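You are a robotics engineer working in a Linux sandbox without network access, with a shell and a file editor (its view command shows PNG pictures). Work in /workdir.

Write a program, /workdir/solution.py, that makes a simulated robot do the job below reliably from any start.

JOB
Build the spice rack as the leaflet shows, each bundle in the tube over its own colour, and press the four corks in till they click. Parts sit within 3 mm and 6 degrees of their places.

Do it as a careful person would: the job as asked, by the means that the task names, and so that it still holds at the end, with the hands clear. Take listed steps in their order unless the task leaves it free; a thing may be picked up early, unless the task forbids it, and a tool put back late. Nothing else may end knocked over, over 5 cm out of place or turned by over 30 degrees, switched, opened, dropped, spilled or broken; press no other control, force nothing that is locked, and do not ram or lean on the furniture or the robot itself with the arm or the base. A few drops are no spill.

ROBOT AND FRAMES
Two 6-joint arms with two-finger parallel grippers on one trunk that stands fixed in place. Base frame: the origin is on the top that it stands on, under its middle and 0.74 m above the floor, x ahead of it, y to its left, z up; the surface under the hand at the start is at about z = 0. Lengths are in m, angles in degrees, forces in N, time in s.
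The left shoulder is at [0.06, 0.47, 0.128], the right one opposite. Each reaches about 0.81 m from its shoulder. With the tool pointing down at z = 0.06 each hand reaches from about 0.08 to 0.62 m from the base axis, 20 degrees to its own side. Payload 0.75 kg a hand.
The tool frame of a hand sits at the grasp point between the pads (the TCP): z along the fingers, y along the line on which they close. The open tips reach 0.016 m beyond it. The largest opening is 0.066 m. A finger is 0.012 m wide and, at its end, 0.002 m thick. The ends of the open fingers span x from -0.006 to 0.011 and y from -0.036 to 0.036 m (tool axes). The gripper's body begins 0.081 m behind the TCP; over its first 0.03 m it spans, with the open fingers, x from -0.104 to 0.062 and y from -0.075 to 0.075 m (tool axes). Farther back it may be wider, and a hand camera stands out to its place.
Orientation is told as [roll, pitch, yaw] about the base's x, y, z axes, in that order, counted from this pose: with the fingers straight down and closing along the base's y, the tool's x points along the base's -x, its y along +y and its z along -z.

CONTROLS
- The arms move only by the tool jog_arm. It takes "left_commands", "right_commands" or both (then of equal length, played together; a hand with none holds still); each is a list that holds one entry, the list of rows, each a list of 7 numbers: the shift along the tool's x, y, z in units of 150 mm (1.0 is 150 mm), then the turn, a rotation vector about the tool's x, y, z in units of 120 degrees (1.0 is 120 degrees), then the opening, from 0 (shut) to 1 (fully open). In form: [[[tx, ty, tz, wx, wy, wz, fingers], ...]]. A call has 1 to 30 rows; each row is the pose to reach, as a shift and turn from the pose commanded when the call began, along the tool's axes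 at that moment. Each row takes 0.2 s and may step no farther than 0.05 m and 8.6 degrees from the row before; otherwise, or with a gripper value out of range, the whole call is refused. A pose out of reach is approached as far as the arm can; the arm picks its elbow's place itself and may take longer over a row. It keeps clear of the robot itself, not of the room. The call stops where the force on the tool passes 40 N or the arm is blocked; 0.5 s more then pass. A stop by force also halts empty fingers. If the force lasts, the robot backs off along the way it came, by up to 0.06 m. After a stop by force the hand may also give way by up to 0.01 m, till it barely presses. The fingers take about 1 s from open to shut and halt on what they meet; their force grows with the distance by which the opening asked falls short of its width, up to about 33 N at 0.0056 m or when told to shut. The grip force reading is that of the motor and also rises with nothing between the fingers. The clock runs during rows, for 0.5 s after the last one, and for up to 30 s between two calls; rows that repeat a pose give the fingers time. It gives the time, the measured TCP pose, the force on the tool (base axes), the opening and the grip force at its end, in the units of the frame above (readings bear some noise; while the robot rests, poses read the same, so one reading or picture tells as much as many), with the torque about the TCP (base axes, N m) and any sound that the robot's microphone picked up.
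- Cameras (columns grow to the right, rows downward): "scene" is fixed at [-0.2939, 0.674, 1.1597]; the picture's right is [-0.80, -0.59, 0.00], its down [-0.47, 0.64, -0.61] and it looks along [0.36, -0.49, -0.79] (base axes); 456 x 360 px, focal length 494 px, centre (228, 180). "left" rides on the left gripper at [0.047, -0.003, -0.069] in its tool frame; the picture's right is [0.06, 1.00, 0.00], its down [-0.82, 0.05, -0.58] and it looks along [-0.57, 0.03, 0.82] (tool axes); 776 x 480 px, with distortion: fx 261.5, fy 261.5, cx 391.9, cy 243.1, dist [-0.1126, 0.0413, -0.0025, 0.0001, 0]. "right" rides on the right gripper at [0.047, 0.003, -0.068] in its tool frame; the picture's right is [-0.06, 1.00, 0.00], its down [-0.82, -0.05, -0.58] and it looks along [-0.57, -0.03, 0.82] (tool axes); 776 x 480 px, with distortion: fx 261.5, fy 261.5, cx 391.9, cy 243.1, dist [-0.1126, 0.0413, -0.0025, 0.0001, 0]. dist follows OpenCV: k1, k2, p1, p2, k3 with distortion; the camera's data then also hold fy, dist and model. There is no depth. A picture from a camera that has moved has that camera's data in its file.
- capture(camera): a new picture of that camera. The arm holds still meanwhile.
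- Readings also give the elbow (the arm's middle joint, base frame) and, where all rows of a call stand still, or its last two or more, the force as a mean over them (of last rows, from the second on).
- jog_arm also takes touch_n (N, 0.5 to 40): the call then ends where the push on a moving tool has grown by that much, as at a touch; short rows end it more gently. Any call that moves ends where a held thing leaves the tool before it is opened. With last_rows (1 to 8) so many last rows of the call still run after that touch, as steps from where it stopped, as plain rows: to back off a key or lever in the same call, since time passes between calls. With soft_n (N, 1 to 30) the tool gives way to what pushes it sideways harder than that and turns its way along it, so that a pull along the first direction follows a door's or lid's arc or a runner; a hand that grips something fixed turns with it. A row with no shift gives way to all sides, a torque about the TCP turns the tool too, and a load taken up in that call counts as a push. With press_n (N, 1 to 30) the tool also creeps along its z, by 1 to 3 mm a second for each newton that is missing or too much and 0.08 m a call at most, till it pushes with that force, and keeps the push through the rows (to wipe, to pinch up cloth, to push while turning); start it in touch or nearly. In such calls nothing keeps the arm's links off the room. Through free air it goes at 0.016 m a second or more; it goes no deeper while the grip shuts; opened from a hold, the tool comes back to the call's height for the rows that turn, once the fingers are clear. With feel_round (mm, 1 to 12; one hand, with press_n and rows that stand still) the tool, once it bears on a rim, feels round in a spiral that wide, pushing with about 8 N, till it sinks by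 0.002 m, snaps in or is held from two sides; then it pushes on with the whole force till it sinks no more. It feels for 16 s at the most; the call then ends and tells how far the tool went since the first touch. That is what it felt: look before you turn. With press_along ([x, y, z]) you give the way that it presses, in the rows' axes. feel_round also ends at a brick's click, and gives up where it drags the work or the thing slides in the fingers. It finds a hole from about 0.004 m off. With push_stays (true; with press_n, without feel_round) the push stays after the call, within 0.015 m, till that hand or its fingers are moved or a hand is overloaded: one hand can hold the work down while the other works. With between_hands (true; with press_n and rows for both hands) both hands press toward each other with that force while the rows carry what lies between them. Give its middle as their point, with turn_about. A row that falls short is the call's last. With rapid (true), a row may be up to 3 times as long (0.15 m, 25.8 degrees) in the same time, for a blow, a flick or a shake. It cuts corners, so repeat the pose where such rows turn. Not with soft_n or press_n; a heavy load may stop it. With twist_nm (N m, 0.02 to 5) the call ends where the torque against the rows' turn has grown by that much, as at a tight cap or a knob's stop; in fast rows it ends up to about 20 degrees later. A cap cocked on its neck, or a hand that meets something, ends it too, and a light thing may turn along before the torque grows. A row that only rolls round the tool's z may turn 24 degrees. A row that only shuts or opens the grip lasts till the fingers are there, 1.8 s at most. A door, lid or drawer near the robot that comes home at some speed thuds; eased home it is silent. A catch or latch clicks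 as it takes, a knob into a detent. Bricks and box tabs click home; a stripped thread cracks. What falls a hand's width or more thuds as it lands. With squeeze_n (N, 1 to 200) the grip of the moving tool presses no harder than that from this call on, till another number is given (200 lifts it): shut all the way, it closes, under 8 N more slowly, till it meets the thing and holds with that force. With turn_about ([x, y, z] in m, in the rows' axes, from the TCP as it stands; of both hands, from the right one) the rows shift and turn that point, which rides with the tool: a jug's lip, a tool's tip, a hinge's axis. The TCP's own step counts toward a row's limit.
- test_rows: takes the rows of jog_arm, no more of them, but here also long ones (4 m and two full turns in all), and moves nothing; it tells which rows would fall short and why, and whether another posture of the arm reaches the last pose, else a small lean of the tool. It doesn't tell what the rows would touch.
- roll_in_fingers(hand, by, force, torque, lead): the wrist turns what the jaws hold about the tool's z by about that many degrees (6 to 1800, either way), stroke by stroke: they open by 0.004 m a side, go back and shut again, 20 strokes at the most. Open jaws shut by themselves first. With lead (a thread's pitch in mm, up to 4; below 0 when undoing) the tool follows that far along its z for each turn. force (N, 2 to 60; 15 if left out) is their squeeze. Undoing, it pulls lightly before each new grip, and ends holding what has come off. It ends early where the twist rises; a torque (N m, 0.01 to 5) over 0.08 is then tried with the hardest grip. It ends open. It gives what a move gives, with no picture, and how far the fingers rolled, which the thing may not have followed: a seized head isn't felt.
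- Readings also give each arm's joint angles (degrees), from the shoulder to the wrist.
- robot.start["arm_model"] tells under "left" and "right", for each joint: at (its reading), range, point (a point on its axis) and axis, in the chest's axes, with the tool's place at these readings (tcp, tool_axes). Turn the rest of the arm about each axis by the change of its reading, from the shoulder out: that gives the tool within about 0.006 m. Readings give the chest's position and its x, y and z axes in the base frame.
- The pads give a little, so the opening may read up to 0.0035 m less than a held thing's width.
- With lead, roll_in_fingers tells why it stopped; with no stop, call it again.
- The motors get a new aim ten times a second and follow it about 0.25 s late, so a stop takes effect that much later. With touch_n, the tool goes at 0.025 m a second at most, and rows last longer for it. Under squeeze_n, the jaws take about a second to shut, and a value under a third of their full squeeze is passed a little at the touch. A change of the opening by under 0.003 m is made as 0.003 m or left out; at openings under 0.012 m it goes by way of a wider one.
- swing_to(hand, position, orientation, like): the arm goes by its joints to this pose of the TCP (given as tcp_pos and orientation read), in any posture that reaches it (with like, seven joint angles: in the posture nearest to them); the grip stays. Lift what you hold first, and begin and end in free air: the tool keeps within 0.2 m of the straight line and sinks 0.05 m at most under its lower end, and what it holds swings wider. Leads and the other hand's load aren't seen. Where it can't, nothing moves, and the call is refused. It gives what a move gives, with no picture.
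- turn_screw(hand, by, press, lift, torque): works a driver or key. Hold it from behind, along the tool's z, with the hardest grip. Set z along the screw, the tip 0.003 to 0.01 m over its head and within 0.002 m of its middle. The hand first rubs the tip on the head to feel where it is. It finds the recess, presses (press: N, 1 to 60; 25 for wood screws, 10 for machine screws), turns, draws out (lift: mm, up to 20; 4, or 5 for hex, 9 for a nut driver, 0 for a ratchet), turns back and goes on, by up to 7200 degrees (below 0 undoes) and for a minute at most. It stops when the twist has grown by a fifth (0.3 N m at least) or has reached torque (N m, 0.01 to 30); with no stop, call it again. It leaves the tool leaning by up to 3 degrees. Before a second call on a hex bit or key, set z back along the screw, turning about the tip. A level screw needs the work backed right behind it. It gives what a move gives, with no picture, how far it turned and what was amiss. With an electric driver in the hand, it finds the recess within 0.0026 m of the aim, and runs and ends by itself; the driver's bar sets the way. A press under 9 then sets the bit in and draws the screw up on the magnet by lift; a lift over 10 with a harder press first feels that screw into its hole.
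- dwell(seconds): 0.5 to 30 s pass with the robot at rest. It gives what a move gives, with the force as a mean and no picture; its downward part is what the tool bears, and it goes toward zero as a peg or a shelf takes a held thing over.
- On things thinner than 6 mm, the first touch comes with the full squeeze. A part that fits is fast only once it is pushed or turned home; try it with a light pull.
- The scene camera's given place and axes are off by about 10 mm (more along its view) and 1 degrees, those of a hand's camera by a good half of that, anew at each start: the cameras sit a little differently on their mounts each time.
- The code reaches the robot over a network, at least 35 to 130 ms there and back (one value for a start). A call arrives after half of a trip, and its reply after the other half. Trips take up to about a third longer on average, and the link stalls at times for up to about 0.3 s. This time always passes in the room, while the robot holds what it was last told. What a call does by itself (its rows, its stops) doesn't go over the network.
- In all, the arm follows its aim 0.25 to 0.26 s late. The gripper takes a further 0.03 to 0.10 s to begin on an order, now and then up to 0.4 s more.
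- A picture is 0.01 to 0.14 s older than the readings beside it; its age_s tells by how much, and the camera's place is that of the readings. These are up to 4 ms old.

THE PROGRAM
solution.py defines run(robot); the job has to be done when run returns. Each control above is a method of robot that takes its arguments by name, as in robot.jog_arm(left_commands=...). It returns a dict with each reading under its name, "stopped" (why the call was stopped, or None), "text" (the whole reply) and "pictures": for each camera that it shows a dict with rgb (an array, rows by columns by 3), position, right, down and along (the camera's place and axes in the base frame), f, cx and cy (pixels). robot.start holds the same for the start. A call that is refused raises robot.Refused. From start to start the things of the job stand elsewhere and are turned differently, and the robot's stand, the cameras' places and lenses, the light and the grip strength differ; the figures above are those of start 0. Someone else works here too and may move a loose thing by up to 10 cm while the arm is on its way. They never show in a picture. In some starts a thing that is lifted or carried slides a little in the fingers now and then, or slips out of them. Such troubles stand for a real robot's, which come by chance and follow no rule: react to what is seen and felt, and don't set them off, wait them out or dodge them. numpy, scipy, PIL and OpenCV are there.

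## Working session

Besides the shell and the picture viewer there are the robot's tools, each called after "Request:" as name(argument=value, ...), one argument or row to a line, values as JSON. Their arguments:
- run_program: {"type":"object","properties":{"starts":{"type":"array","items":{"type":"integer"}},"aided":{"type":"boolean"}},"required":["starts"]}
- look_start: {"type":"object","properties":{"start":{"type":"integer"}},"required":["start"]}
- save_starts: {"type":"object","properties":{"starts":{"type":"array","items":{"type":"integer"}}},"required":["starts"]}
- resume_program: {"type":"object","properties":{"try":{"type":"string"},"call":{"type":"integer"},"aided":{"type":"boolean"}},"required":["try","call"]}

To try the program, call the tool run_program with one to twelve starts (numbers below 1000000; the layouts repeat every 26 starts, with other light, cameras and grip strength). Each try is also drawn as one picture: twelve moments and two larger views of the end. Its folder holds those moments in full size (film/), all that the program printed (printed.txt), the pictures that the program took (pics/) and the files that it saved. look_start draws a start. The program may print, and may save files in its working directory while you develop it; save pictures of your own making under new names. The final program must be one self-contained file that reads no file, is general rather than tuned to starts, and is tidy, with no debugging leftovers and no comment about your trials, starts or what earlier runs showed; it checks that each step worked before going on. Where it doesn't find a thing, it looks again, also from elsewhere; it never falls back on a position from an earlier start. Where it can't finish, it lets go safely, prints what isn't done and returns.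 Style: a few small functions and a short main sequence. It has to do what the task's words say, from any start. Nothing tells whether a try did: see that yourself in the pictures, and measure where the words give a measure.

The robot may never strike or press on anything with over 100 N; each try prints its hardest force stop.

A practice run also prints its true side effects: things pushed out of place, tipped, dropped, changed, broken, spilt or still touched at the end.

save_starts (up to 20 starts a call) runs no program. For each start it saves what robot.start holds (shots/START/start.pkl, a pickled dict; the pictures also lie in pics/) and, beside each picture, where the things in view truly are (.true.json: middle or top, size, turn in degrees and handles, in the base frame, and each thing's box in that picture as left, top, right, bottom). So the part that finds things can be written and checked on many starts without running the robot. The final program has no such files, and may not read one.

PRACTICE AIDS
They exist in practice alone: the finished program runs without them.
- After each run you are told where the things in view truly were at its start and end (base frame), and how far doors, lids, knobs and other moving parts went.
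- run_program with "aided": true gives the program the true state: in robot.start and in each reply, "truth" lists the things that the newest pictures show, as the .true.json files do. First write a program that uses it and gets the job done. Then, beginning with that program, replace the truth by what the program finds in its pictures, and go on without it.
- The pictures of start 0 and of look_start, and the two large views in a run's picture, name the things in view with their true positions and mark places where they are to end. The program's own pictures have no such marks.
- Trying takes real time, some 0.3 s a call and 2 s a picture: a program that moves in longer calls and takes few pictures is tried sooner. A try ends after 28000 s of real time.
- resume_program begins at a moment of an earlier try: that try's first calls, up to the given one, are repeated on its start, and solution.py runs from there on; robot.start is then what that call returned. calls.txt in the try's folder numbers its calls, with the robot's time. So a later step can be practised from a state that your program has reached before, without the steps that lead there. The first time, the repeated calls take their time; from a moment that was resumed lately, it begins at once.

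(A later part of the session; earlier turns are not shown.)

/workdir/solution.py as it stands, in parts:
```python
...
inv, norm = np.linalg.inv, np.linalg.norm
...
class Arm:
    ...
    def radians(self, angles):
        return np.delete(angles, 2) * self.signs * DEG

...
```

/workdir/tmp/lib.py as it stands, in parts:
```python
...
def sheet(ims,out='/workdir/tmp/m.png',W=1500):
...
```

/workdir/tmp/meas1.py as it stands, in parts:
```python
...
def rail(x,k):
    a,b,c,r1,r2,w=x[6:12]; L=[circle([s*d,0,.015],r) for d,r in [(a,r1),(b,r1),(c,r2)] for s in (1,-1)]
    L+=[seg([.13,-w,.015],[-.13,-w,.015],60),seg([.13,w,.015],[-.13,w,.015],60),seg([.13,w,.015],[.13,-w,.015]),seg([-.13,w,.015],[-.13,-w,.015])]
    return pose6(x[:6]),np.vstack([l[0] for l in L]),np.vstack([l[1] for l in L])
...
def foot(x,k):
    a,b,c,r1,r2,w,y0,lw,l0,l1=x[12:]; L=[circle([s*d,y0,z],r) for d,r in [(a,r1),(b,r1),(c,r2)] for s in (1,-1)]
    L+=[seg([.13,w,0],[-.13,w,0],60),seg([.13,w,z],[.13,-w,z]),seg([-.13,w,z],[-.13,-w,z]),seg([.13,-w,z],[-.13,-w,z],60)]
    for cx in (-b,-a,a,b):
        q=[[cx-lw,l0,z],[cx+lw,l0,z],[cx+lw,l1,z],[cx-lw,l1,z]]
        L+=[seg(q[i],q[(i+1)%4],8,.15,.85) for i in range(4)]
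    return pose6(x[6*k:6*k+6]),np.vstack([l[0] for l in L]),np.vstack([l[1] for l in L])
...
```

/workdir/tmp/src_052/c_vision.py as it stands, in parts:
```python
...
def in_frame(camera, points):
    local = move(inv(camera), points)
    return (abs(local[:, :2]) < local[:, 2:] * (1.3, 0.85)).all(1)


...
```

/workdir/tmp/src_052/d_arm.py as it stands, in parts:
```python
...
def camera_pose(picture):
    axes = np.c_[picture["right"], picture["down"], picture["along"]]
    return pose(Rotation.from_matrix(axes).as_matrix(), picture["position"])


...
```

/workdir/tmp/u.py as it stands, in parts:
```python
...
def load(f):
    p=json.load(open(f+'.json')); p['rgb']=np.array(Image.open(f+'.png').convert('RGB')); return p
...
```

Request:
run_program(
  starts=[112,113,114,115,116,117,118,119,120,121,122,123],
)

```text
start 112: the program ran to its end; ended at 1579 s after 918 calls; force stops 0; side effects: none; picture: runs/056_start112/film.png
truly, at the start (base frame, m): basalt foot middle [0.381, -0.024, 0.017], turned -75.0 degrees; rack post middle [0.362, 0.303, 0.011], turned -20.0 degrees; rack post middle [0.279, -0.419, 0.011], turned 120.0 degrees; rack rail middle [0.224, 0.07, 0.008], turned -106.0 degrees; spice tube middle [0.217, -0.286, 0.013], turned 91.0 degrees; spice tube middle [0.265, -0.24, 0.013], turned 90.0 degrees; spice tube middle [0.24, -0.194, 0.013], turned 89.0 degrees; spice tube middle [0.443, -0.288, 0.013], turned 91.0 degrees; vanilla bundle middle [0.201, -0.341, 0.008], turned 105.0 degrees; cinnamon bundle middle [0.435, -0.19, 0.008], turned 90.0 degrees; lemongrass bundle middle [0.436, -0.232, 0.008], turned 94.0 degrees; vetiver bundle middle [0.415, -0.33, 0.008], turned 90.0 degrees; tube cork middle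 [0.511, -0.392, 0.013], turned 63.0 degrees; tube cork middle [0.553, -0.288, 0.013], turned -90.0 degrees; tube cork middle [0.392, 0.174, 0.013], turned -143.0 degrees; tube cork middle [0.336, 0.178, 0.013], turned 24.0 degrees
truly, at the end (base frame, m): basalt foot middle [0.381, -0.024, 0.017], turned -75.0 degrees; rack post middle [0.352, 0.082, 0.063], turned 39.0 degrees; rack post middle [0.411, -0.13, 0.063], turned 72.0 degrees; rack rail middle [0.382, -0.024, 0.101], turned -74.0 degrees; spice tube middle [0.4, -0.09, 0.093], turned -151.0 degrees; spice tube middle [0.388, -0.046, 0.093], turned 120.0 degrees; spice tube middle [0.375, -0.002, 0.093], turned 119.0 degrees; spice tube middle [0.363, 0.042, 0.093], turned 120.0 degrees; vanilla bundle middle [0.361, 0.044, 0.085], turned 120.0 degrees; cinnamon bundle middle [0.373, -0.001, 0.085], turned -18.0 degrees; lemongrass bundle middle [0.387, -0.045, 0.085], turned 12.0 degrees; vetiver bundle middle [0.4, -0.09, 0.085], turned -143.0 degrees; tube cork middle [0.388, -0.046, 0.174], turned -112.0 degrees; tube cork middle [0.4, -0.09, 0.174], turned -64.0 degrees; tube cork middle [0.375, -0.002, 0.174], turned -84.0 degrees; tube cork middle [0.363, 0.042, 0.174], turned -38.0 degrees
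Setback: the cork is no longer where it lay.
The rack is built and all four corks have clicked.

start 113: the program ran to its end; ended at 1542 s after 923 calls; force stops 0; side effects: none; picture: runs/056_start113/film.png
truly, at the start (base frame, m): basalt foot middle [0.294, 0.067, 0.017], turned 85.0 degrees; rack post middle [0.371, 0.423, 0.011], turned -17.0 degrees; rack post middle [0.231, -0.297, 0.011], turned -119.0 degrees; rack rail middle [0.21, 0.445, 0.008], turned -90.0 degrees; spice tube middle [0.265, -0.18, 0.013], turned 90.0 degrees; spice tube middle [0.265, -0.14, 0.013], turned 90.0 degrees; spice tube middle [0.265, -0.1, 0.013], turned 90.0 degrees; spice tube middle [0.444, -0.19, 0.013], turned 88.0 degrees; vanilla bundle middle [0.261, -0.221, 0.008], turned 93.0 degrees; cinnamon bundle middle [0.432, -0.075, 0.008], turned 87.0 degrees; lemongrass bundle middle [0.438, -0.129, 0.008], turned 90.0 degrees; vetiver bundle middle [0.433, -0.232, 0.008], turned 89.0 degrees; tube cork middle [0.357, -0.34, 0.013], turned -166.0 degrees; tube cork middle [0.573, -0.236, 0.013], turned -3.0 degrees; tube cork middle [0.401, 0.005, 0.013], turned -142.0 degrees; tube cork middle [0.325, 0.239, 0.013], turned -87.0 degrees
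truly, at the end (base frame, m): basalt foot middle [0.294, 0.066, 0.017], turned 85.0 degrees; rack post middle [0.304, 0.176, 0.063], turned -11.0 degrees; rack post middle [0.284, -0.043, 0.063], turned 155.0 degrees; rack rail middle [0.294, 0.066, 0.101], turned 85.0 degrees; spice tube middle [0.292, 0.044, 0.093], turned -134.0 degrees; spice tube middle [0.288, -0.003, 0.093], turned -141.0 degrees; spice tube middle [0.296, 0.089, 0.093], turned -149.0 degrees; spice tube middle [0.301, 0.135, 0.093], turned 123.0 degrees; vanilla bundle middle [0.286, -0.004, 0.085], turned 42.0 degrees; cinnamon bundle middle [0.292, 0.043, 0.085], turned 174.0 degrees; lemongrass bundle middle [0.297, 0.089, 0.085], turned 161.0 degrees; vetiver bundle middle [0.301, 0.135, 0.085], turned -28.0 degrees; tube cork middle [0.288, -0.003, 0.174], turned -9.0 degrees; tube cork middle [0.292, 0.044, 0.174], turned 33.0 degrees; tube cork middle [0.296, 0.089, 0.174], turned 158.0 degrees; tube cork middle [0.301, 0.135, 0.174], turned 7.0 degrees
Setback: the post is not in the fingers.
Setback: the lemongrass bundle is no longer where it lay.
The rack is built and all four corks have clicked.

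start 114: the program ran to its end; ended at 1558 s after 868 calls; force stops 0; side effects: none; picture: runs/056_start114/film.png
truly, at the start (base frame, m): basalt foot middle [0.391, -0.059, 0.017], turned -117.0 degrees; rack post middle [0.299, 0.19, 0.011], turned 2.0 degrees; rack post middle [0.274, -0.452, 0.011], turned 122.0 degrees; rack rail middle [0.203, 0.264, 0.008], turned -93.0 degrees; spice tube middle [0.261, -0.338, 0.013], turned 87.0 degrees; spice tube middle [0.265, -0.29, 0.013], turned 90.0 degrees; spice tube middle [0.196, -0.187, 0.013], turned 100.0 degrees; spice tube middle [0.448, -0.329, 0.013], turned 92.0 degrees; vanilla bundle middle [0.24, -0.387, 0.008], turned 93.0 degrees; cinnamon bundle middle [0.424, -0.232, 0.008], turned 79.0 degrees; lemongrass bundle middle [0.429, -0.282, 0.008], turned 90.0 degrees; vetiver bundle middle [0.412, -0.43, 0.008], turned 112.0 degrees; tube cork middle [0.254, -0.117, 0.013], turned -8.0 degrees; tube cork middle [0.544, -0.412, 0.013], turned -20.0 degrees; tube cork middle [0.369, 0.357, 0.013], turned -158.0 degrees; tube cork middle [0.405, 0.133, 0.013], turned 160.0 degrees
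truly, at the end (base frame, m): basalt foot middle [0.391, -0.059, 0.017], turned -118.0 degrees; rack post middle [0.442, 0.038, 0.063], turned -22.0 degrees; rack post middle [0.34, -0.157, 0.063], turned 51.0 degrees; rack rail middle [0.391, -0.059, 0.101], turned -118.0 degrees; spice tube middle [0.401, -0.038, 0.093], turned -142.0 degrees; spice tube middle [0.423, 0.002, 0.093], turned -166.0 degrees; spice tube middle [0.359, -0.121, 0.093], turned 57.0 degrees; spice tube middle [0.381, -0.079, 0.093], turned -147.0 degrees; vanilla bundle middle [0.421, 0.0, 0.085], turned 179.0 degrees; cinnamon bundle middle [0.403, -0.039, 0.085], turned 162.0 degrees; lemongrass bundle middle [0.381, -0.078, 0.085], turned 42.0 degrees; vetiver bundle middle [0.361, -0.119, 0.085], turned -169.0 degrees; tube cork middle [0.381, -0.08, 0.174], turned 104.0 degrees; tube cork middle [0.359, -0.121, 0.174], turned -125.0 degrees; tube cork middle [0.423, 0.002, 0.174], turned -42.0 degrees; tube cork middle [0.401, -0.038, 0.174], turned -82.0 degrees
The rack is built and all four corks have clicked.

start 115: the program ran to its end; ended at 1619 s after 963 calls; force stops 1, the hardest at 40 N; side effects: none; picture: runs/056_start115/film.png
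truly, at the start (base frame, m): basalt foot middle [0.327, 0.018, 0.017], turned -88.0 degrees; rack post middle [0.211, 0.338, 0.011], turned 30.0 degrees; rack post middle [0.256, -0.361, 0.011], turned -121.0 degrees; rack rail middle [0.407, 0.32, 0.008], turned 120.0 degrees; spice tube middle [0.212, -0.237, 0.013], turned 87.0 degrees; spice tube middle [0.265, -0.19, 0.013], turned 90.0 degrees; spice tube middle [0.265, -0.15, 0.013], turned 90.0 degrees; spice tube middle [0.461, -0.238, 0.013], turned 93.0 degrees; vanilla bundle middle [0.245, -0.289, 0.008], turned 93.0 degrees; cinnamon bundle middle [0.435, -0.14, 0.008], turned 90.0 degrees; lemongrass bundle middle [0.445, -0.182, 0.008], turned 97.0 degrees; vetiver bundle middle [0.45, -0.311, 0.008], turned 100.0 degrees; tube cork middle [0.367, -0.409, 0.013], turned -102.0 degrees; tube cork middle [0.586, -0.274, 0.013], turned 136.0 degrees; tube cork middle [0.256, 0.202, 0.013], turned 51.0 degrees; tube cork middle [0.483, 0.021, 0.013], turned 120.0 degrees
truly, at the end (base frame, m): basalt foot middle [0.327, 0.018, 0.017], turned -88.0 degrees; rack post middle [0.322, 0.128, 0.063], turned -54.0 degrees; rack post middle [0.331, -0.092, 0.063], turned 141.0 degrees; rack rail middle [0.327, 0.018, 0.101], turned 93.0 degrees; spice tube middle [0.324, 0.087, 0.093], turned 132.0 degrees; spice tube middle [0.328, -0.005, 0.093], turned -140.0 degrees; spice tube middle [0.33, -0.051, 0.093], turned -165.0 degrees; spice tube middle [0.326, 0.041, 0.093], turned 114.0 degrees; vanilla bundle middle [0.325, 0.088, 0.085], turned 105.0 degrees; cinnamon bundle middle [0.325, 0.042, 0.085], turned 103.0 degrees; lemongrass bundle middle [0.329, -0.005, 0.085], turned 38.0 degrees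; vetiver bundle middle [0.332, -0.052, 0.085], turned -153.0 degrees; tube cork middle [0.33, -0.051, 0.174], turned 68.0 degrees; tube cork middle [0.328, -0.005, 0.174], turned 161.0 degrees; tube cork middle [0.324, 0.087, 0.174], turned -35.0 degrees; tube cork middle [0.326, 0.041, 0.174], turned 134.0 degrees
Setback: the vanilla bundle could not be gripped.
The rack is built and all four corks have clicked.

start 116: the program ran to its end; ended at 1557 s after 907 calls; force stops 0; side effects: none; picture: runs/056_start116/film.png
truly, at the start (base frame, m): basalt foot middle [0.361, 0.026, 0.017], turned -93.0 degrees; rack post middle [0.274, 0.238, 0.011], turned 5.0 degrees; rack post middle [0.246, -0.344, 0.011], turned -177.0 degrees; rack rail middle [0.192, 0.389, 0.008], turned -87.0 degrees; spice tube middle [0.265, -0.23, 0.013], turned 90.0 degrees; spice tube middle [0.196, -0.095, 0.013], turned 81.0 degrees; spice tube middle [0.257, -0.17, 0.013], turned 91.0 degrees; spice tube middle [0.456, -0.229, 0.013], turned 91.0 degrees; vanilla bundle middle [0.219, -0.268, 0.008], turned 88.0 degrees; cinnamon bundle middle [0.435, -0.14, 0.008], turned 90.0 degrees; lemongrass bundle middle [0.427, -0.18, 0.008], turned 96.0 degrees; vetiver bundle middle [0.422, -0.284, 0.008], turned 99.0 degrees; tube cork middle [0.326, -0.395, 0.013], turned 84.0 degrees; tube cork middle [0.536, -0.278, 0.013], turned 70.0 degrees; tube cork middle [0.346, 0.287, 0.013], turned -136.0 degrees; tube cork middle [0.266, 0.1, 0.013], turned 180.0 degrees
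truly, at the end (base frame, m): basalt foot middle [0.361, 0.026, 0.017], turned -93.0 degrees; rack post middle [0.366, 0.136, 0.063], turned 39.0 degrees; rack post middle [0.356, -0.084, 0.063], turned 136.0 degrees; rack rail middle [0.361, 0.026, 0.101], turned 87.0 degrees; spice tube middle [0.364, 0.095, 0.093], turned 129.0 degrees; spice tube middle [0.362, 0.049, 0.093], turned 91.0 degrees; spice tube middle [0.36, 0.003, 0.093], turned 132.0 degrees; spice tube middle [0.358, -0.043, 0.093], turned -169.0 degrees; vanilla bundle middle [0.363, 0.093, 0.085], turned 113.0 degrees; cinnamon bundle middle [0.362, 0.049, 0.085], turned -40.0 degrees; lemongrass bundle middle [0.359, 0.005, 0.085], turned -178.0 degrees; vetiver bundle middle [0.357, -0.041, 0.085], turned -115.0 degrees; tube cork middle [0.358, -0.043, 0.174], turned -103.0 degrees; tube cork middle [0.36, 0.003, 0.174], turned 66.0 degrees; tube cork middle [0.364, 0.095, 0.174], turned -179.0 degrees; tube cork middle [0.362, 0.049, 0.174], turned 87.0 degrees
Setback: the vetiver bundle is no longer where it lay.
The rack is built and all four corks have clicked.

start 117: the program ran to its end; ended at 1723 s after 1034 calls; force stops 1, the hardest at 40 N; side effects: none; picture: runs/056_start117/film.png
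truly, at the start (base frame, m): basalt foot middle [0.334, 0.027, 0.017], turned 84.0 degrees; rack post middle [0.275, 0.232, 0.011], turned 28.0 degrees; rack post middle [0.282, -0.329, 0.011], turned -103.0 degrees; rack rail middle [0.196, 0.291, 0.008], turned -90.0 degrees; spice tube middle [0.265, -0.23, 0.013], turned 90.0 degrees; spice tube middle [0.265, -0.19, 0.013], turned 90.0 degrees; spice tube middle [0.268, -0.143, 0.013], turned 87.0 degrees; spice tube middle [0.458, -0.226, 0.013], turned 86.0 degrees; vanilla bundle middle [0.255, -0.28, 0.008], turned 90.0 degrees; cinnamon bundle middle [0.436, -0.142, 0.008], turned 92.0 degrees; lemongrass bundle middle [0.435, -0.18, 0.008], turned 90.0 degrees; vetiver bundle middle [0.418, -0.312, 0.008], turned 103.0 degrees; tube cork middle [0.228, -0.43, 0.013], turned -61.0 degrees; tube cork middle [0.532, -0.282, 0.013], turned -75.0 degrees; tube cork middle [0.312, 0.311, 0.013], turned -178.0 degrees; tube cork middle [0.447, 0.106, 0.013], turned -22.0 degrees
truly, at the end (base frame, m): basalt foot middle [0.334, 0.027, 0.017], turned 84.0 degrees; rack post middle [0.346, 0.137, 0.063], turned 46.0 degrees; rack post middle [0.322, -0.082, 0.063], turned 163.0 degrees; rack rail middle [0.334, 0.028, 0.101], turned -96.0 degrees; spice tube middle [0.341, 0.096, 0.093], turned 121.0 degrees; spice tube middle [0.332, 0.005, 0.093], turned -133.0 degrees; spice tube middle [0.337, 0.05, 0.093], turned -166.0 degrees; spice tube middle [0.327, -0.041, 0.093], turned -115.0 degrees; vanilla bundle middle [0.328, -0.042, 0.085], turned -158.0 degrees; cinnamon bundle middle [0.33, 0.005, 0.085], turned -138.0 degrees; lemongrass bundle middle [0.337, 0.051, 0.085], turned 3.0 degrees;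 vetiver bundle middle [0.341, 0.095, 0.085], turned 156.0 degrees; tube cork middle [0.327, -0.041, 0.174], turned -168.0 degrees; tube cork middle [0.332, 0.005, 0.174], turned -22.0 degrees; tube cork middle [0.341, 0.096, 0.174], turned 174.0 degrees; tube cork middle [0.337, 0.05, 0.174], turned -108.0 degrees
Setback: the tube is not in the fingers.
Setback: the vanilla bundle is not in the fingers.
The rack is built and all four corks have clicked.

start 118: the program ran to its end; ended at 1687 s after 982 calls; force stops 0; side effects: none; picture: runs/056_start118/film.png
truly, at the start (base frame, m): basalt foot middle [0.357, 0.103, 0.017], turned -141.0 degrees; rack post middle [0.283, 0.323, 0.011], turned -7.0 degrees; rack post middle [0.28, -0.271, 0.011], turned -97.0 degrees; rack rail middle [0.198, 0.414, 0.008], turned -98.0 degrees; spice tube middle [0.265, -0.18, 0.013], turned 90.0 degrees; spice tube middle [0.265, -0.14, 0.013], turned 90.0 degrees; spice tube middle [0.236, -0.082, 0.013], turned 103.0 degrees; spice tube middle [0.463, -0.177, 0.013], turned 88.0 degrees; vanilla bundle middle [0.255, -0.23, 0.008], turned 90.0 degrees; cinnamon bundle middle [0.423, -0.062, 0.008], turned 99.0 degrees; lemongrass bundle middle [0.435, -0.13, 0.008], turned 90.0 degrees; vetiver bundle middle [0.414, -0.247, 0.008], turned 114.0 degrees; tube cork middle [0.242, -0.38, 0.013], turned -180.0 degrees; tube cork middle [0.588, -0.23, 0.013], turned -155.0 degrees; tube cork middle [0.352, 0.301, 0.013], turned -63.0 degrees; tube cork middle [0.344, 0.381, 0.013], turned 177.0 degrees
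truly, at the end (base frame, m): basalt foot middle [0.357, 0.103, 0.017], turned -141.0 degrees; rack post middle [0.272, 0.034, 0.063], turned 16.0 degrees; rack rail middle [0.357, 0.103, 0.101], turned -141.0 degrees; spice tube middle [0.375, 0.118, 0.093], turned -168.0 degrees; spice tube middle [0.41, 0.146, 0.093], turned -164.0 degrees; spice tube middle [0.34, 0.088, 0.093], turned 63.0 degrees; spice tube middle [0.303, 0.06, 0.093], turned -146.0 degrees; vanilla bundle middle [0.41, 0.147, 0.085], turned -126.0 degrees; cinnamon bundle middle [0.376, 0.119, 0.085], turned 9.0 degrees; lemongrass bundle middle [0.34, 0.087, 0.085], turned 10.0 degrees; vetiver bundle middle [0.303, 0.058, 0.085], turned 16.0 degrees; tube cork middle [0.41, 0.146, 0.174], turned 65.0 degrees; tube cork middle [0.375, 0.118, 0.174], turned 4.0 degrees; tube cork middle [0.34, 0.088, 0.174], turned -131.0 degrees; tube cork middle [0.303, 0.06, 0.174], turned 10.0 degrees
Setback: the cork is no longer where it lay.
The rack is built and all four corks have clicked.

start 119: the program ran to its end; ended at 1533 s after 934 calls; force stops 1, the hardest at 40 N; side effects: none; picture: runs/056_start119/film.png
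truly, at the start (base frame, m): basalt foot middle [0.354, -0.026, 0.017], turned -166.0 degrees; rack post middle [0.272, 0.154, 0.011], turned -2.0 degrees; rack post middle [0.32, -0.451, 0.011], turned 121.0 degrees; rack rail middle [0.19, 0.226, 0.008], turned -98.0 degrees; spice tube middle [0.265, -0.33, 0.013], turned 90.0 degrees; spice tube middle [0.265, -0.29, 0.013], turned 90.0 degrees; spice tube middle [0.258, -0.229, 0.013], turned 92.0 degrees; spice tube middle [0.454, -0.329, 0.013], turned 86.0 degrees; vanilla bundle middle [0.244, -0.376, 0.008], turned 86.0 degrees; cinnamon bundle middle [0.43, -0.204, 0.008], turned 106.0 degrees; lemongrass bundle middle [0.435, -0.28, 0.008], turned 90.0 degrees; vetiver bundle middle [0.421, -0.385, 0.008], turned 91.0 degrees; tube cork middle [0.323, -0.155, 0.013], turned 101.0 degrees; tube cork middle [0.532, -0.424, 0.013], turned -1.0 degrees; tube cork middle [0.381, 0.349, 0.013], turned -20.0 degrees; tube cork middle [0.405, 0.285, 0.013], turned -176.0 degrees
truly, at the end (base frame, m): basalt foot middle [0.354, -0.026, 0.017], turned -166.0 degrees; rack post middle [0.46, 0.0, 0.063], turned 3.0 degrees; rack post middle [0.247, -0.052, 0.063], turned 69.0 degrees; rack rail middle [0.353, -0.026, 0.101], turned -166.0 degrees; spice tube middle [0.332, -0.031, 0.093], turned 180.0 degrees; spice tube middle [0.287, -0.042, 0.093], turned 120.0 degrees; spice tube middle [0.421, -0.009, 0.093], turned -167.0 degrees; spice tube middle [0.376, -0.02, 0.093], turned -169.0 degrees; vanilla bundle middle [0.421, -0.01, 0.085], turned -98.0 degrees; cinnamon bundle middle [0.375, -0.019, 0.085], turned 27.0 degrees; lemongrass bundle middle [0.332, -0.032, 0.085], turned 46.0 degrees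; vetiver bundle middle [0.288, -0.04, 0.085], turned 144.0 degrees; tube cork middle [0.332, -0.031, 0.174], turned 98.0 degrees; tube cork middle [0.287, -0.042, 0.174], turned 16.0 degrees; tube cork middle [0.421, -0.009, 0.174], turned 153.0 degrees; tube cork middle [0.376, -0.02, 0.174], turned -88.0 degrees
Setback: the vanilla bundle is no longer where it lay.
Setback: the left arm finds no free way.
The rack is built and all four corks have clicked.

start 120: the program ran to its end; ended at 1516 s after 883 calls; force stops 1, the hardest at 40 N; side effects: none; picture: runs/056_start120/film.png
truly, at the start (base frame, m): basalt foot middle [0.322, 0.046, 0.017], turned -122.0 degrees; rack post middle [0.259, 0.327, 0.011], turned 3.0 degrees; rack post middle [0.191, -0.324, 0.011], turned 80.0 degrees; rack rail middle [0.191, 0.382, 0.008], turned -94.0 degrees; spice tube middle [0.265, -0.23, 0.013], turned 90.0 degrees; spice tube middle [0.265, -0.19, 0.013], turned 90.0 degrees; spice tube middle [0.233, -0.148, 0.013], turned 90.0 degrees; spice tube middle [0.468, -0.22, 0.013], turned 91.0 degrees; vanilla bundle middle [0.255, -0.28, 0.008], turned 90.0 degrees; cinnamon bundle middle [0.426, -0.127, 0.008], turned 89.0 degrees; lemongrass bundle middle [0.435, -0.18, 0.008], turned 90.0 degrees; vetiver bundle middle [0.442, -0.324, 0.008], turned 68.0 degrees; tube cork middle [0.287, -0.346, 0.013], turned 40.0 degrees; tube cork middle [0.579, -0.298, 0.013], turned 169.0 degrees; tube cork middle [0.36, 0.289, 0.013], turned -114.0 degrees; tube cork middle [0.465, -0.036, 0.013], turned -119.0 degrees
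truly, at the end (base frame, m): basalt foot middle [0.322, 0.046, 0.017], turned -122.0 degrees; rack post middle [0.381, 0.139, 0.063], turned 46.0 degrees; rack post middle [0.264, -0.047, 0.063], turned 158.0 degrees; rack rail middle [0.323, 0.046, 0.101], turned 58.0 degrees; spice tube middle [0.359, 0.105, 0.093], turned -157.0 degrees; spice tube middle [0.334, 0.065, 0.093], turned -170.0 degrees; spice tube middle [0.311, 0.026, 0.093], turned -160.0 degrees; spice tube middle [0.286, -0.013, 0.093], turned 38.0 degrees; vanilla bundle middle [0.36, 0.106, 0.085], turned -175.0 degrees; cinnamon bundle middle [0.336, 0.066, 0.085], turned 26.0 degrees; lemongrass bundle middle [0.31, 0.024, 0.085], turned -9.0 degrees; vetiver bundle middle [0.287, -0.011, 0.085], turned -143.0 degrees; tube cork middle [0.311, 0.026, 0.174], turned -68.0 degrees; tube cork middle [0.286, -0.013, 0.174], turned -154.0 degrees; tube cork middle [0.359, 0.105, 0.174], turned 30.0 degrees; tube cork middle [0.334, 0.065, 0.174], turned -109.0 degrees
The rack is built and all four corks have clicked.

start 121: the program ran to its end; ended at 1442 s after 848 calls; force stops 0; side effects: none; picture: runs/056_start121/film.png
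truly, at the start (base frame, m): basalt foot middle [0.336, 0.052, 0.017], turned 27.0 degrees; rack post middle [0.292, 0.375, 0.011], turned 7.0 degrees; rack post middle [0.343, -0.339, 0.011], turned 102.0 degrees; rack rail middle [0.207, 0.307, 0.008], turned -87.0 degrees; spice tube middle [0.265, -0.23, 0.013], turned 90.0 degrees; spice tube middle [0.265, -0.19, 0.013], turned 90.0 degrees; spice tube middle [0.197, -0.134, 0.013], turned 91.0 degrees; spice tube middle [0.462, -0.232, 0.013], turned 93.0 degrees; vanilla bundle middle [0.218, -0.284, 0.008], turned 90.0 degrees; cinnamon bundle middle [0.422, -0.113, 0.008], turned 69.0 degrees; lemongrass bundle middle [0.429, -0.184, 0.008], turned 90.0 degrees; vetiver bundle middle [0.45, -0.278, 0.008], turned 84.0 degrees; tube cork middle [0.202, -0.37, 0.013], turned 168.0 degrees; tube cork middle [0.587, -0.274, 0.013], turned 98.0 degrees; tube cork middle [0.286, 0.234, 0.013], turned 36.0 degrees; tube cork middle [0.392, 0.227, 0.013], turned -10.0 degrees
truly, at the end (base frame, m): basalt foot middle [0.336, 0.052, 0.017], turned 27.0 degrees; rack post middle [0.237, 0.003, 0.063], turned 16.0 degrees; rack post middle [0.434, 0.102, 0.063], turned 106.0 degrees; rack rail middle [0.335, 0.053, 0.101], turned 27.0 degrees; spice tube middle [0.316, 0.042, 0.093], turned -167.0 degrees; spice tube middle [0.356, 0.062, 0.093], turned -170.0 degrees; spice tube middle [0.397, 0.083, 0.093], turned -164.0 degrees; spice tube middle [0.274, 0.021, 0.093], turned 131.0 degrees; vanilla bundle middle [0.274, 0.02, 0.085], turned -127.0 degrees; cinnamon bundle middle [0.315, 0.04, 0.085], turned 32.0 degrees; lemongrass bundle middle [0.358, 0.062, 0.085], turned 16.0 degrees; vetiver bundle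 middle [0.395, 0.083, 0.085], turned 15.0 degrees; tube cork middle [0.356, 0.062, 0.174], turned 3.0 degrees; tube cork middle [0.315, 0.042, 0.174], turned 78.0 degrees; tube cork middle [0.397, 0.083, 0.174], turned -175.0 degrees; tube cork middle [0.274, 0.021, 0.174], turned -72.0 degrees
The rack is built and all four corks have clicked.

start 122: the program ran to its end; ended at 1398 s after 818 calls; force stops 0; side effects: none; picture: runs/056_start122/film.png
truly, at the start (base frame, m): basalt foot middle [0.291, 0.007, 0.017], turned -17.0 degrees; rack post middle [0.29, 0.379, 0.011], turned 30.0 degrees; rack post middle [0.277, -0.333, 0.011], turned 104.0 degrees; rack rail middle [0.211, 0.323, 0.008], turned -88.0 degrees; spice tube middle [0.224, -0.235, 0.013], turned 87.0 degrees; spice tube middle [0.265, -0.19, 0.013], turned 90.0 degrees; spice tube middle [0.224, -0.122, 0.013], turned 87.0 degrees; spice tube middle [0.429, -0.239, 0.013], turned 88.0 degrees; vanilla bundle middle [0.25, -0.279, 0.008], turned 90.0 degrees; cinnamon bundle middle [0.417, -0.115, 0.008], turned 101.0 degrees; lemongrass bundle middle [0.433, -0.191, 0.008], turned 86.0 degrees; vetiver bundle middle [0.432, -0.281, 0.008], turned 92.0 degrees; tube cork middle [0.233, -0.393, 0.013], turned -92.0 degrees; tube cork middle [0.58, -0.262, 0.013], turned 131.0 degrees; tube cork middle [0.26, 0.134, 0.013], turned -112.0 degrees; tube cork middle [0.4, 0.178, 0.013], turned 35.0 degrees
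truly, at the end (base frame, m): basalt foot middle [0.291, 0.007, 0.017], turned -17.0 degrees; rack post middle [0.186, 0.04, 0.063], turned 17.0 degrees; rack post middle [0.396, -0.026, 0.063], turned 61.0 degrees; rack rail middle [0.291, 0.007, 0.101], turned -17.0 degrees; spice tube middle [0.269, 0.014, 0.093], turned 112.0 degrees; spice tube middle [0.313, 0.0, 0.093], turned 120.0 degrees; spice tube middle [0.357, -0.014, 0.093], turned 157.0 degrees; spice tube middle [0.225, 0.028, 0.093], turned 144.0 degrees; vanilla bundle middle [0.223, 0.028, 0.085], turned -155.0 degrees; cinnamon bundle middle [0.268, 0.013, 0.085], turned 24.0 degrees; lemongrass bundle middle [0.312, 0.0, 0.085], turned 21.0 degrees; vetiver bundle middle [0.357, -0.012, 0.085], turned 18.0 degrees; tube cork middle [0.357, -0.014, 0.174], turned 173.0 degrees; tube cork middle [0.269, 0.014, 0.174], turned 94.0 degrees; tube cork middle [0.225, 0.028, 0.174], turned -149.0 degrees; tube cork middle [0.313, 0.0, 0.174], turned 167.0 degrees
The rack is built and all four corks have clicked.

start 123: the program ran to its end; ended at 1535 s after 901 calls; force stops 0; side effects: none; picture: runs/056_start123/film.png
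truly, at the start (base frame, m): basalt foot middle [0.319, 0.048, 0.017], turned -82.0 degrees; rack post middle [0.362, 0.382, 0.011], turned -18.0 degrees; rack post middle [0.284, -0.367, 0.011], turned 88.0 degrees; rack rail middle [0.194, 0.342, 0.008], turned -90.0 degrees; spice tube middle [0.262, -0.24, 0.013], turned 88.0 degrees; spice tube middle [0.265, -0.19, 0.013], turned 90.0 degrees; spice tube middle [0.271, -0.14, 0.013], turned 87.0 degrees; spice tube middle [0.442, -0.224, 0.013], turned 93.0 degrees; vanilla bundle middle [0.245, -0.318, 0.008], turned 88.0 degrees; cinnamon bundle middle [0.436, -0.141, 0.008], turned 93.0 degrees; lemongrass bundle middle [0.435, -0.18, 0.008], turned 90.0 degrees; vetiver bundle middle [0.46, -0.316, 0.008], turned 95.0 degrees; tube cork middle [0.374, -0.4, 0.013], turned 114.0 degrees; tube cork middle [0.587, -0.286, 0.013], turned -10.0 degrees; tube cork middle [0.406, 0.239, 0.013], turned -68.0 degrees; tube cork middle [0.416, 0.128, 0.013], turned 101.0 degrees
truly, at the end (base frame, m): basalt foot middle [0.319, 0.048, 0.017], turned -82.0 degrees; rack post middle [0.304, 0.157, 0.063], turned -161.0 degrees; rack post middle [0.335, -0.061, 0.063], turned 142.0 degrees; rack rail middle [0.319, 0.048, 0.101], turned 98.0 degrees; spice tube middle [0.31, 0.116, 0.093], turned 141.0 degrees; spice tube middle [0.316, 0.07, 0.093], turned 124.0 degrees; spice tube middle [0.323, 0.024, 0.093], turned 144.0 degrees; spice tube middle [0.329, -0.02, 0.093], turned 172.0 degrees; vanilla bundle middle [0.311, 0.118, 0.085], turned 138.0 degrees; cinnamon bundle middle [0.318, 0.071, 0.085], turned 103.0 degrees; lemongrass bundle middle [0.323, 0.025, 0.085], turned 2.0 degrees; vetiver bundle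 middle [0.329, -0.019, 0.085], turned -143.0 degrees; tube cork middle [0.329, -0.02, 0.174], turned -27.0 degrees; tube cork middle [0.322, 0.024, 0.174], turned 17.0 degrees; tube cork middle [0.316, 0.07, 0.174], turned -147.0 degrees; tube cork middle [0.31, 0.116, 0.174], turned 150.0 degrees
Setback: the cork is no longer where it lay.
The rack is built and all four corks have clicked.
```

View /workdir/runs/056_start118/film.png

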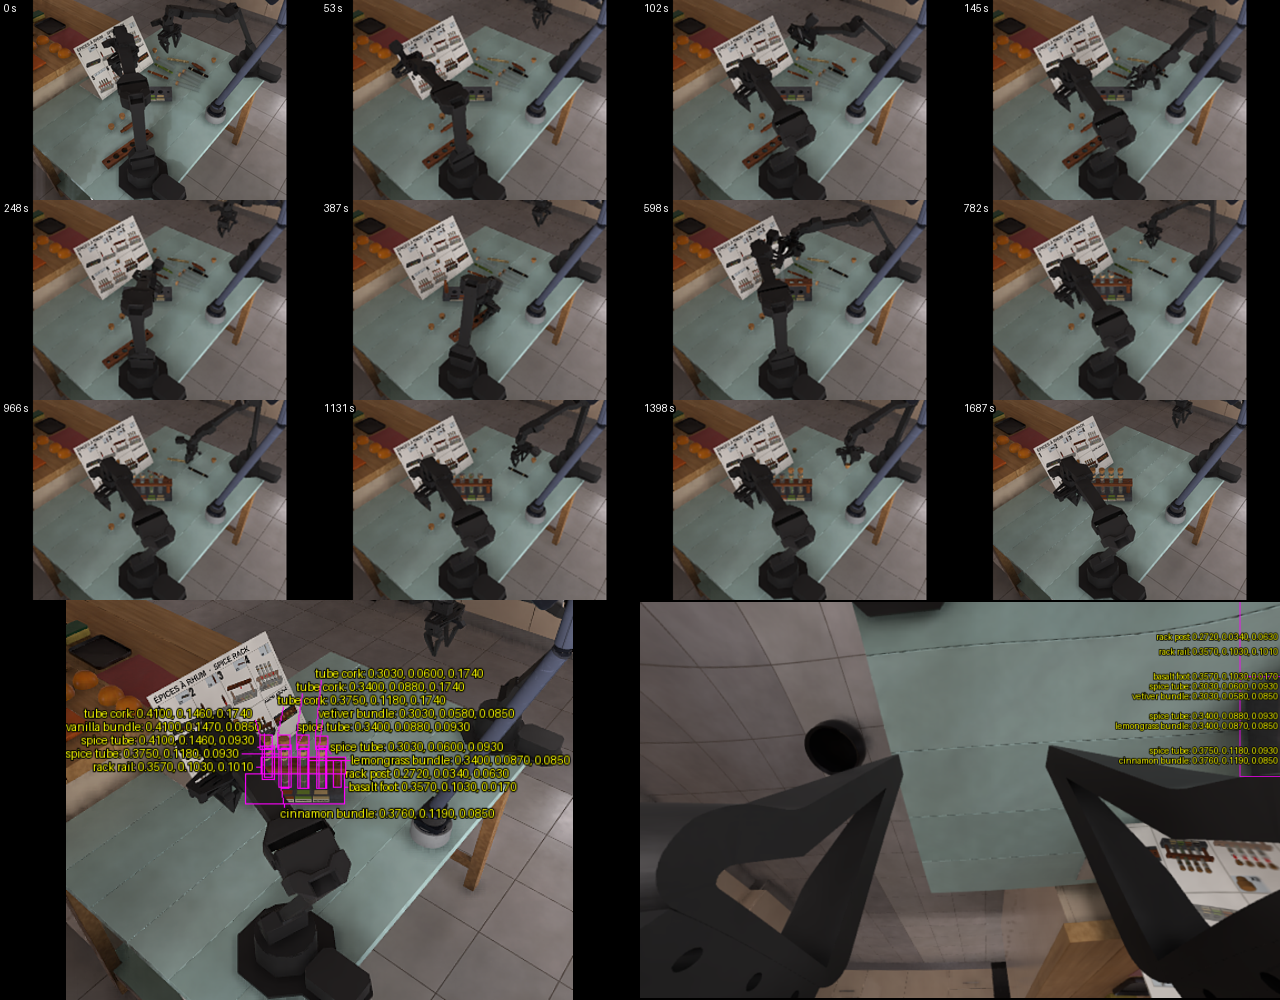

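```bash
cd /workdir; ls runs/056_start118 runs/056_start118/film; head -c 1500 runs/056_start118/calls.txt; echo; grep -il "thud" runs/056_*/calls.txt; for r in runs/056_*; do echo $r $(grep -c "snap\|click" $r/calls.txt) $(grep -c "thud" $r/calls.txt); done
```

```text
runs/056_start118:
calls.txt
film
film.png
pics
printed.txt
solution.py

runs/056_start118/film:
00_0s.png
01_53s.png
02_102s.png
03_145s.png
04_248s.png
05_387s.png
06_598s.png
07_782s.png
08_966s.png
09_1131s.png
10_1398s.png
11_1687s.png
1 2.2 s swing_to
2 3.7 s swing_to
3 5.1 s dwell
4 5.2 s capture
5 11.9 s swing_to
6 13.3 s dwell
7 13.4 s capture
8 15.8 s swing_to
9 17.8 s swing_to
10 19.8 s swing_to
11 21.2 s dwell
12 21.3 s capture
13 24.7 s swing_to
14 27.7 s swing_to
15 29.1 s dwell
16 29.2 s capture
17 31.9 s swing_to
18 33.8 s swing_to
19 35.2 s dwell
20 35.4 s capture
21 39.3 s swing_to
22 42.6 s swing_to
23 44.0 s dwell
24 44.1 s capture
25 47.3 s swing_to
26 48.7 s dwell
27 48.8 s capture
28 50.3 s swing_to
29 51.9 s swing_to
30 53.4 s swing_to
31 55.6 s swing_to
32 57.8 s swing_to
33 58.7 s swing_to
34 60.1 s dwell
35 60.2 s capture
36 63.1 s swing_to
37 65.4 s swing_to
38 67.7 s swing_to
39 70.0 s swing_to
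40 71.4 s dwell
41 71.5 s capture
42 75.4 s swing_to
43 77.4 s swing_to
44 78.8 s dwell
45 78.9 s capture
46 81.1 s swing_to
47 82.9 s swing_to
48 85.4 s swing_to
49 86.8 s dwell
50 86.9 s capture
51 89.2 s swing_to
52 92.1 s swing_to
53 95.0 s swing_to
54 96.4 s dwell
55 96.5 s capture
56 102.3 s swing_to
57 104.5 s swing_to
58 106.7 s swing_to
59 108.9 s swing_to
60 110.2 s dwell
61 110.4 s capture
62 115.8 s swing_to
63 117.8 s swing_to
64 119.7 s swing_to
65 121.7 s swing_to
66 122.6 s swing_to
67 124.0 s dwell
68 124.1 s capture
69 126.8 s swing_to
70 128.9 s swing_to
71 130.3 s dwell
72 130.4 s capture
73 134.2 s swing_to
74 137.3 s swing_to
75 138.7 s dwell
76 138.8 s capture
77 142.3 s swing_to
78 144.8 s swing_to
79 146.2 s dwell
80 146.3 s capture
81 150.0 s swing_to
82 151.0 s swing
runs/056_start112 0 0
runs/056_start113 0 0
runs/056_start114 0 0
runs/056_start115 0 0
runs/056_start116 0 0
runs/056_start117 0 0
runs/056_start118 0 0
runs/056_start119 0 0
runs/056_start120 0 0
runs/056_start121 0 0
runs/056_start122 0 0
runs/056_start123 0 0
```

```bash
cd /workdir && python - <<'EOF'
exec(open('/workdir/tmp/lib.py').read())
import json
fs=sorted(glob.glob('runs/056_start118/pics/*.png'),key=lambda f:int(f.split('/')[-1].split('_')[0]))
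P=np.array([.442,.172,.063]); out=[]
for f in fs[::-1]:
    if 'scene' in f: continue
    p=json.load(open(f[:-3]+'json')); C=camera_pose(p)
    if in_frame(C,np.array([P,P-Z*.04])).all(): out.append(f)
    if len(out)>=16: break
print(out[::4])
sheet([cv2.imread(f)[...,::-1] for f in out[::4]],W=1560)
EOF
```

```text
['runs/056_start118/pics/999_right.png', 'runs/056_start118/pics/939_right.png', 'runs/056_start118/pics/927_left.png', 'runs/056_start118/pics/906_right.png']
```

View /workdir/tmp/m.png

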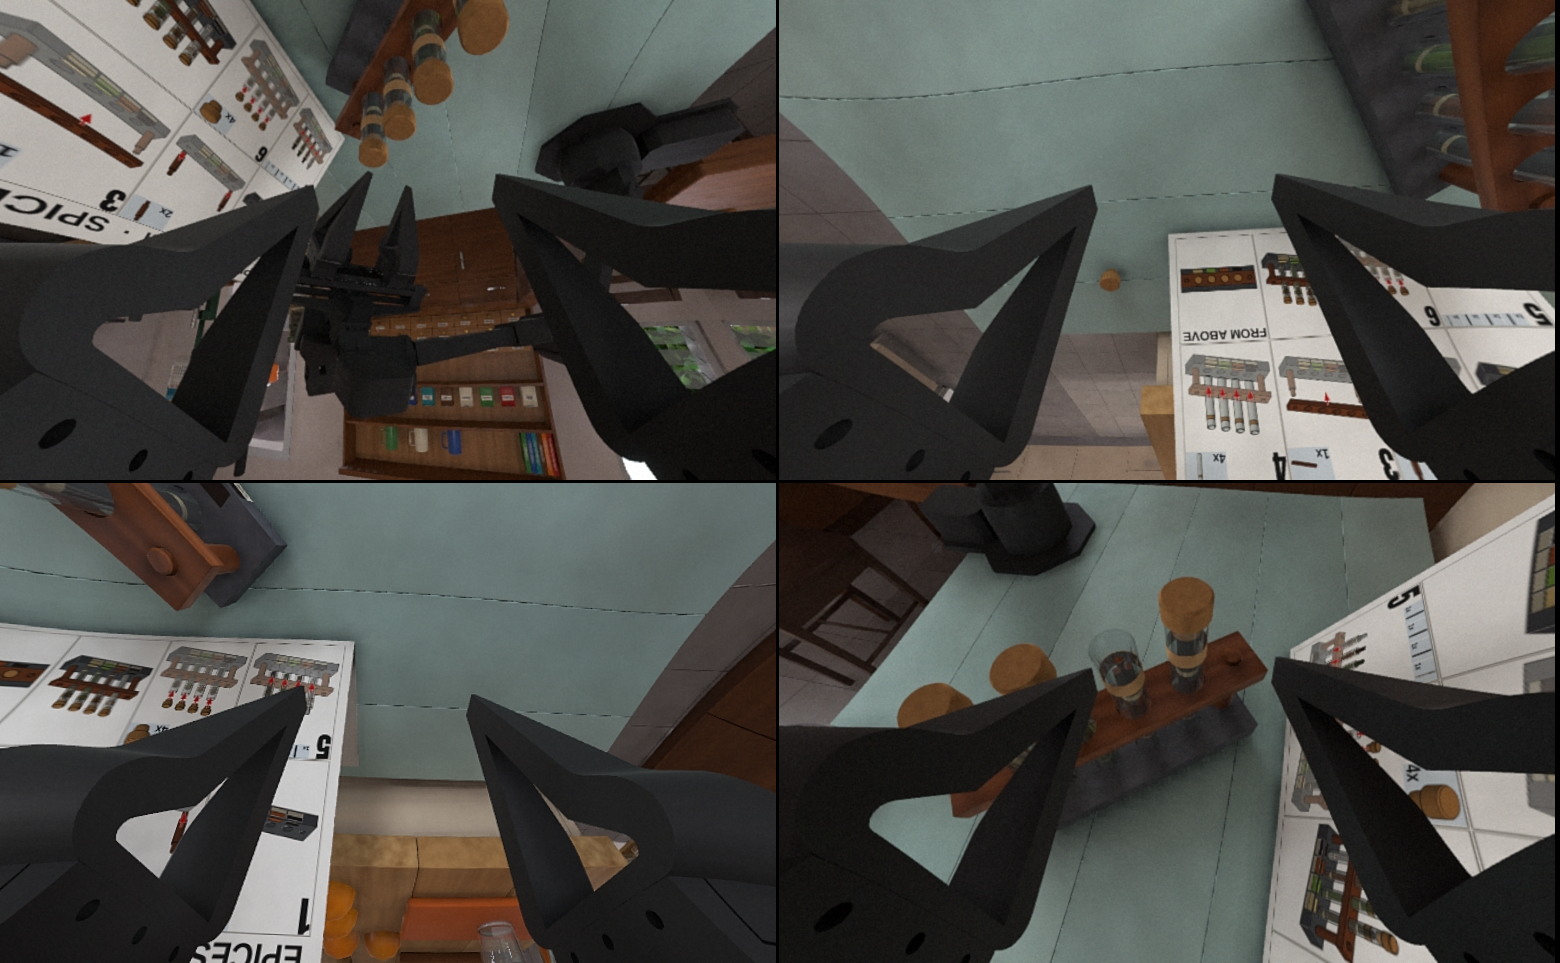

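```bash
cd /workdir && cat > tmp/meas.py <<'EOF'
import numpy as np
# foot(x,y,yaw) | posts | rail(x,y,yaw) | tubes | vanilla cinnamon lemongrass vetiver | corks   (mm)
D={112:"381 -24 -75|352 82 411 -130|382 -24 -74|400 -90 388 -46 375 -2 363 42|361 44 373 -1 387 -45 400 -90|388 -46 400 -90 375 -2 363 42",
113:"294 66 85|304 176 284 -43|294 66 85|292 44 288 -3 296 89 301 135|286 -4 292 43 297 89 301 135|288 -3 292 44 296 89 301 135",
114:"391 -59 -118|442 38 340 -157|391 -59 -118|401 -38 423 2 359 -121 381 -79|421 0 403 -39 381 -78 361 -119|381 -80 359 -121 423 2 401 -38",
115:"327 18 -88|322 128 331 -92|327 18 93|324 87 328 -5 330 -51 326 41|325 88 325 42 329 -5 332 -52|330 -51 328 -5 324 87 326 41",
116:"361 26 -93|366 136 356 -84|361 26 87|364 95 362 49 360 3 358 -43|363 93 362 49 359 5 357 -41|358 -43 360 3 364 95 362 49",
117:"334 27 84|346 137 322 -82|334 28 -96|341 96 332 5 337 50 327 -41|328 -42 330 5 337 51 341 95|327 -41 332 5 341 96 337 50",
118:"357 103 -141|272 34|357 103 -141|375 118 410 146 340 88 303 60|410 147 376 119 340 87 303 58|410 146 375 118 340 88 303 60",
119:"354 -26 -166|460 0 247 -52|353 -26 -166|332 -31 287 -42 421 -9 376 -20|421 -10 375 -19 332 -32 288 -40|332 -31 287 -42 421 -9 376 -20",
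120:"322 46 -122|381 139 264 -47|323 46 58|359 105 334 65 311 26 286 -13|360 106 336 66 310 24 287 -11|311 26 286 -13 359 105 334 65",
121:"336 52 27|237 3 434 102|335 53 27|316 42 356 62 397 83 274 21|274 20 315 40 358 62 395 83|356 62 315 42 397 83 274 21",
122:"291 7 -17|186 40 396 -26|291 7 -17|269 14 313 0 357 -14 225 28|223 28 268 13 312 0 357 -12|357 -14 269 14 225 28 313 0",
123:"319 48 -82|304 157 335 -61|319 48 98|310 116 316 70 323 24 329 -20|311 118 318 71 323 25 329 -19|329 -20 322 24 316 70 310 116"}
for k,s in D.items():
    f,p,r,t,b,c=[np.array(x.split(),float) for x in s.split('|')]
    u=np.array([np.cos(np.radians(f[2])),np.sin(np.radians(f[2]))]); at=lambda xs:f[:2]+np.outer(xs,u)
    near=lambda P,xs:np.linalg.norm(P.reshape(-1,1,2)-at(xs),axis=2).min(1).max()
    S=[-69,-23,23,69]
    print(k,'posts %.1f rail %.1f (%d deg) tubes %.1f bundles(own colour) %.1f corks %.1f'%(near(p,[-110,110]),near(r[:2],[0]),(r[2]-f[2]+90)%180-90,near(t,S),np.linalg.norm(b.reshape(-1,2)-at(S),axis=1).max(),near(c,S)))
EOF
python tmp/meas.py; cmp solution.py runs/056_start123/solution.py && echo same
```

```text
112 posts 1.6 rail 1.0 (1 deg) tubes 1.3 bundles(own colour) 2.5 corks 1.3
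113 posts 0.7 rail 0.0 (0 deg) tubes 1.0 bundles(own colour) 2.4 corks 1.0
114 posts 1.1 rail 0.0 (0 deg) tubes 1.1 bundles(own colour) 3.1 corks 1.1
115 posts 1.2 rail 0.0 (1 deg) tubes 0.6 bundles(own colour) 2.8 corks 0.6
116 posts 0.8 rail 0.0 (0 deg) tubes 0.6 bundles(own colour) 2.5 corks 0.6
117 posts 0.8 rail 1.0 (0 deg) tubes 1.0 bundles(own colour) 1.8 corks 1.0
118 posts 0.5 rail 0.0 (0 deg) tubes 1.0 bundles(own colour) 1.9 corks 1.0
119 posts 1.0 rail 1.0 (0 deg) tubes 0.7 bundles(own colour) 2.9 corks 0.7
120 posts 0.8 rail 1.0 (0 deg) tubes 1.3 bundles(own colour) 2.5 corks 1.3
121 posts 1.4 rail 1.4 (0 deg) tubes 0.7 bundles(own colour) 2.5 corks 0.7
122 posts 0.9 rail 0.0 (0 deg) tubes 0.8 bundles(own colour) 2.2 corks 0.8
123 posts 0.7 rail 0.0 (0 deg) tubes 1.5 bundles(own colour) 2.3 corks 1.2
same
```

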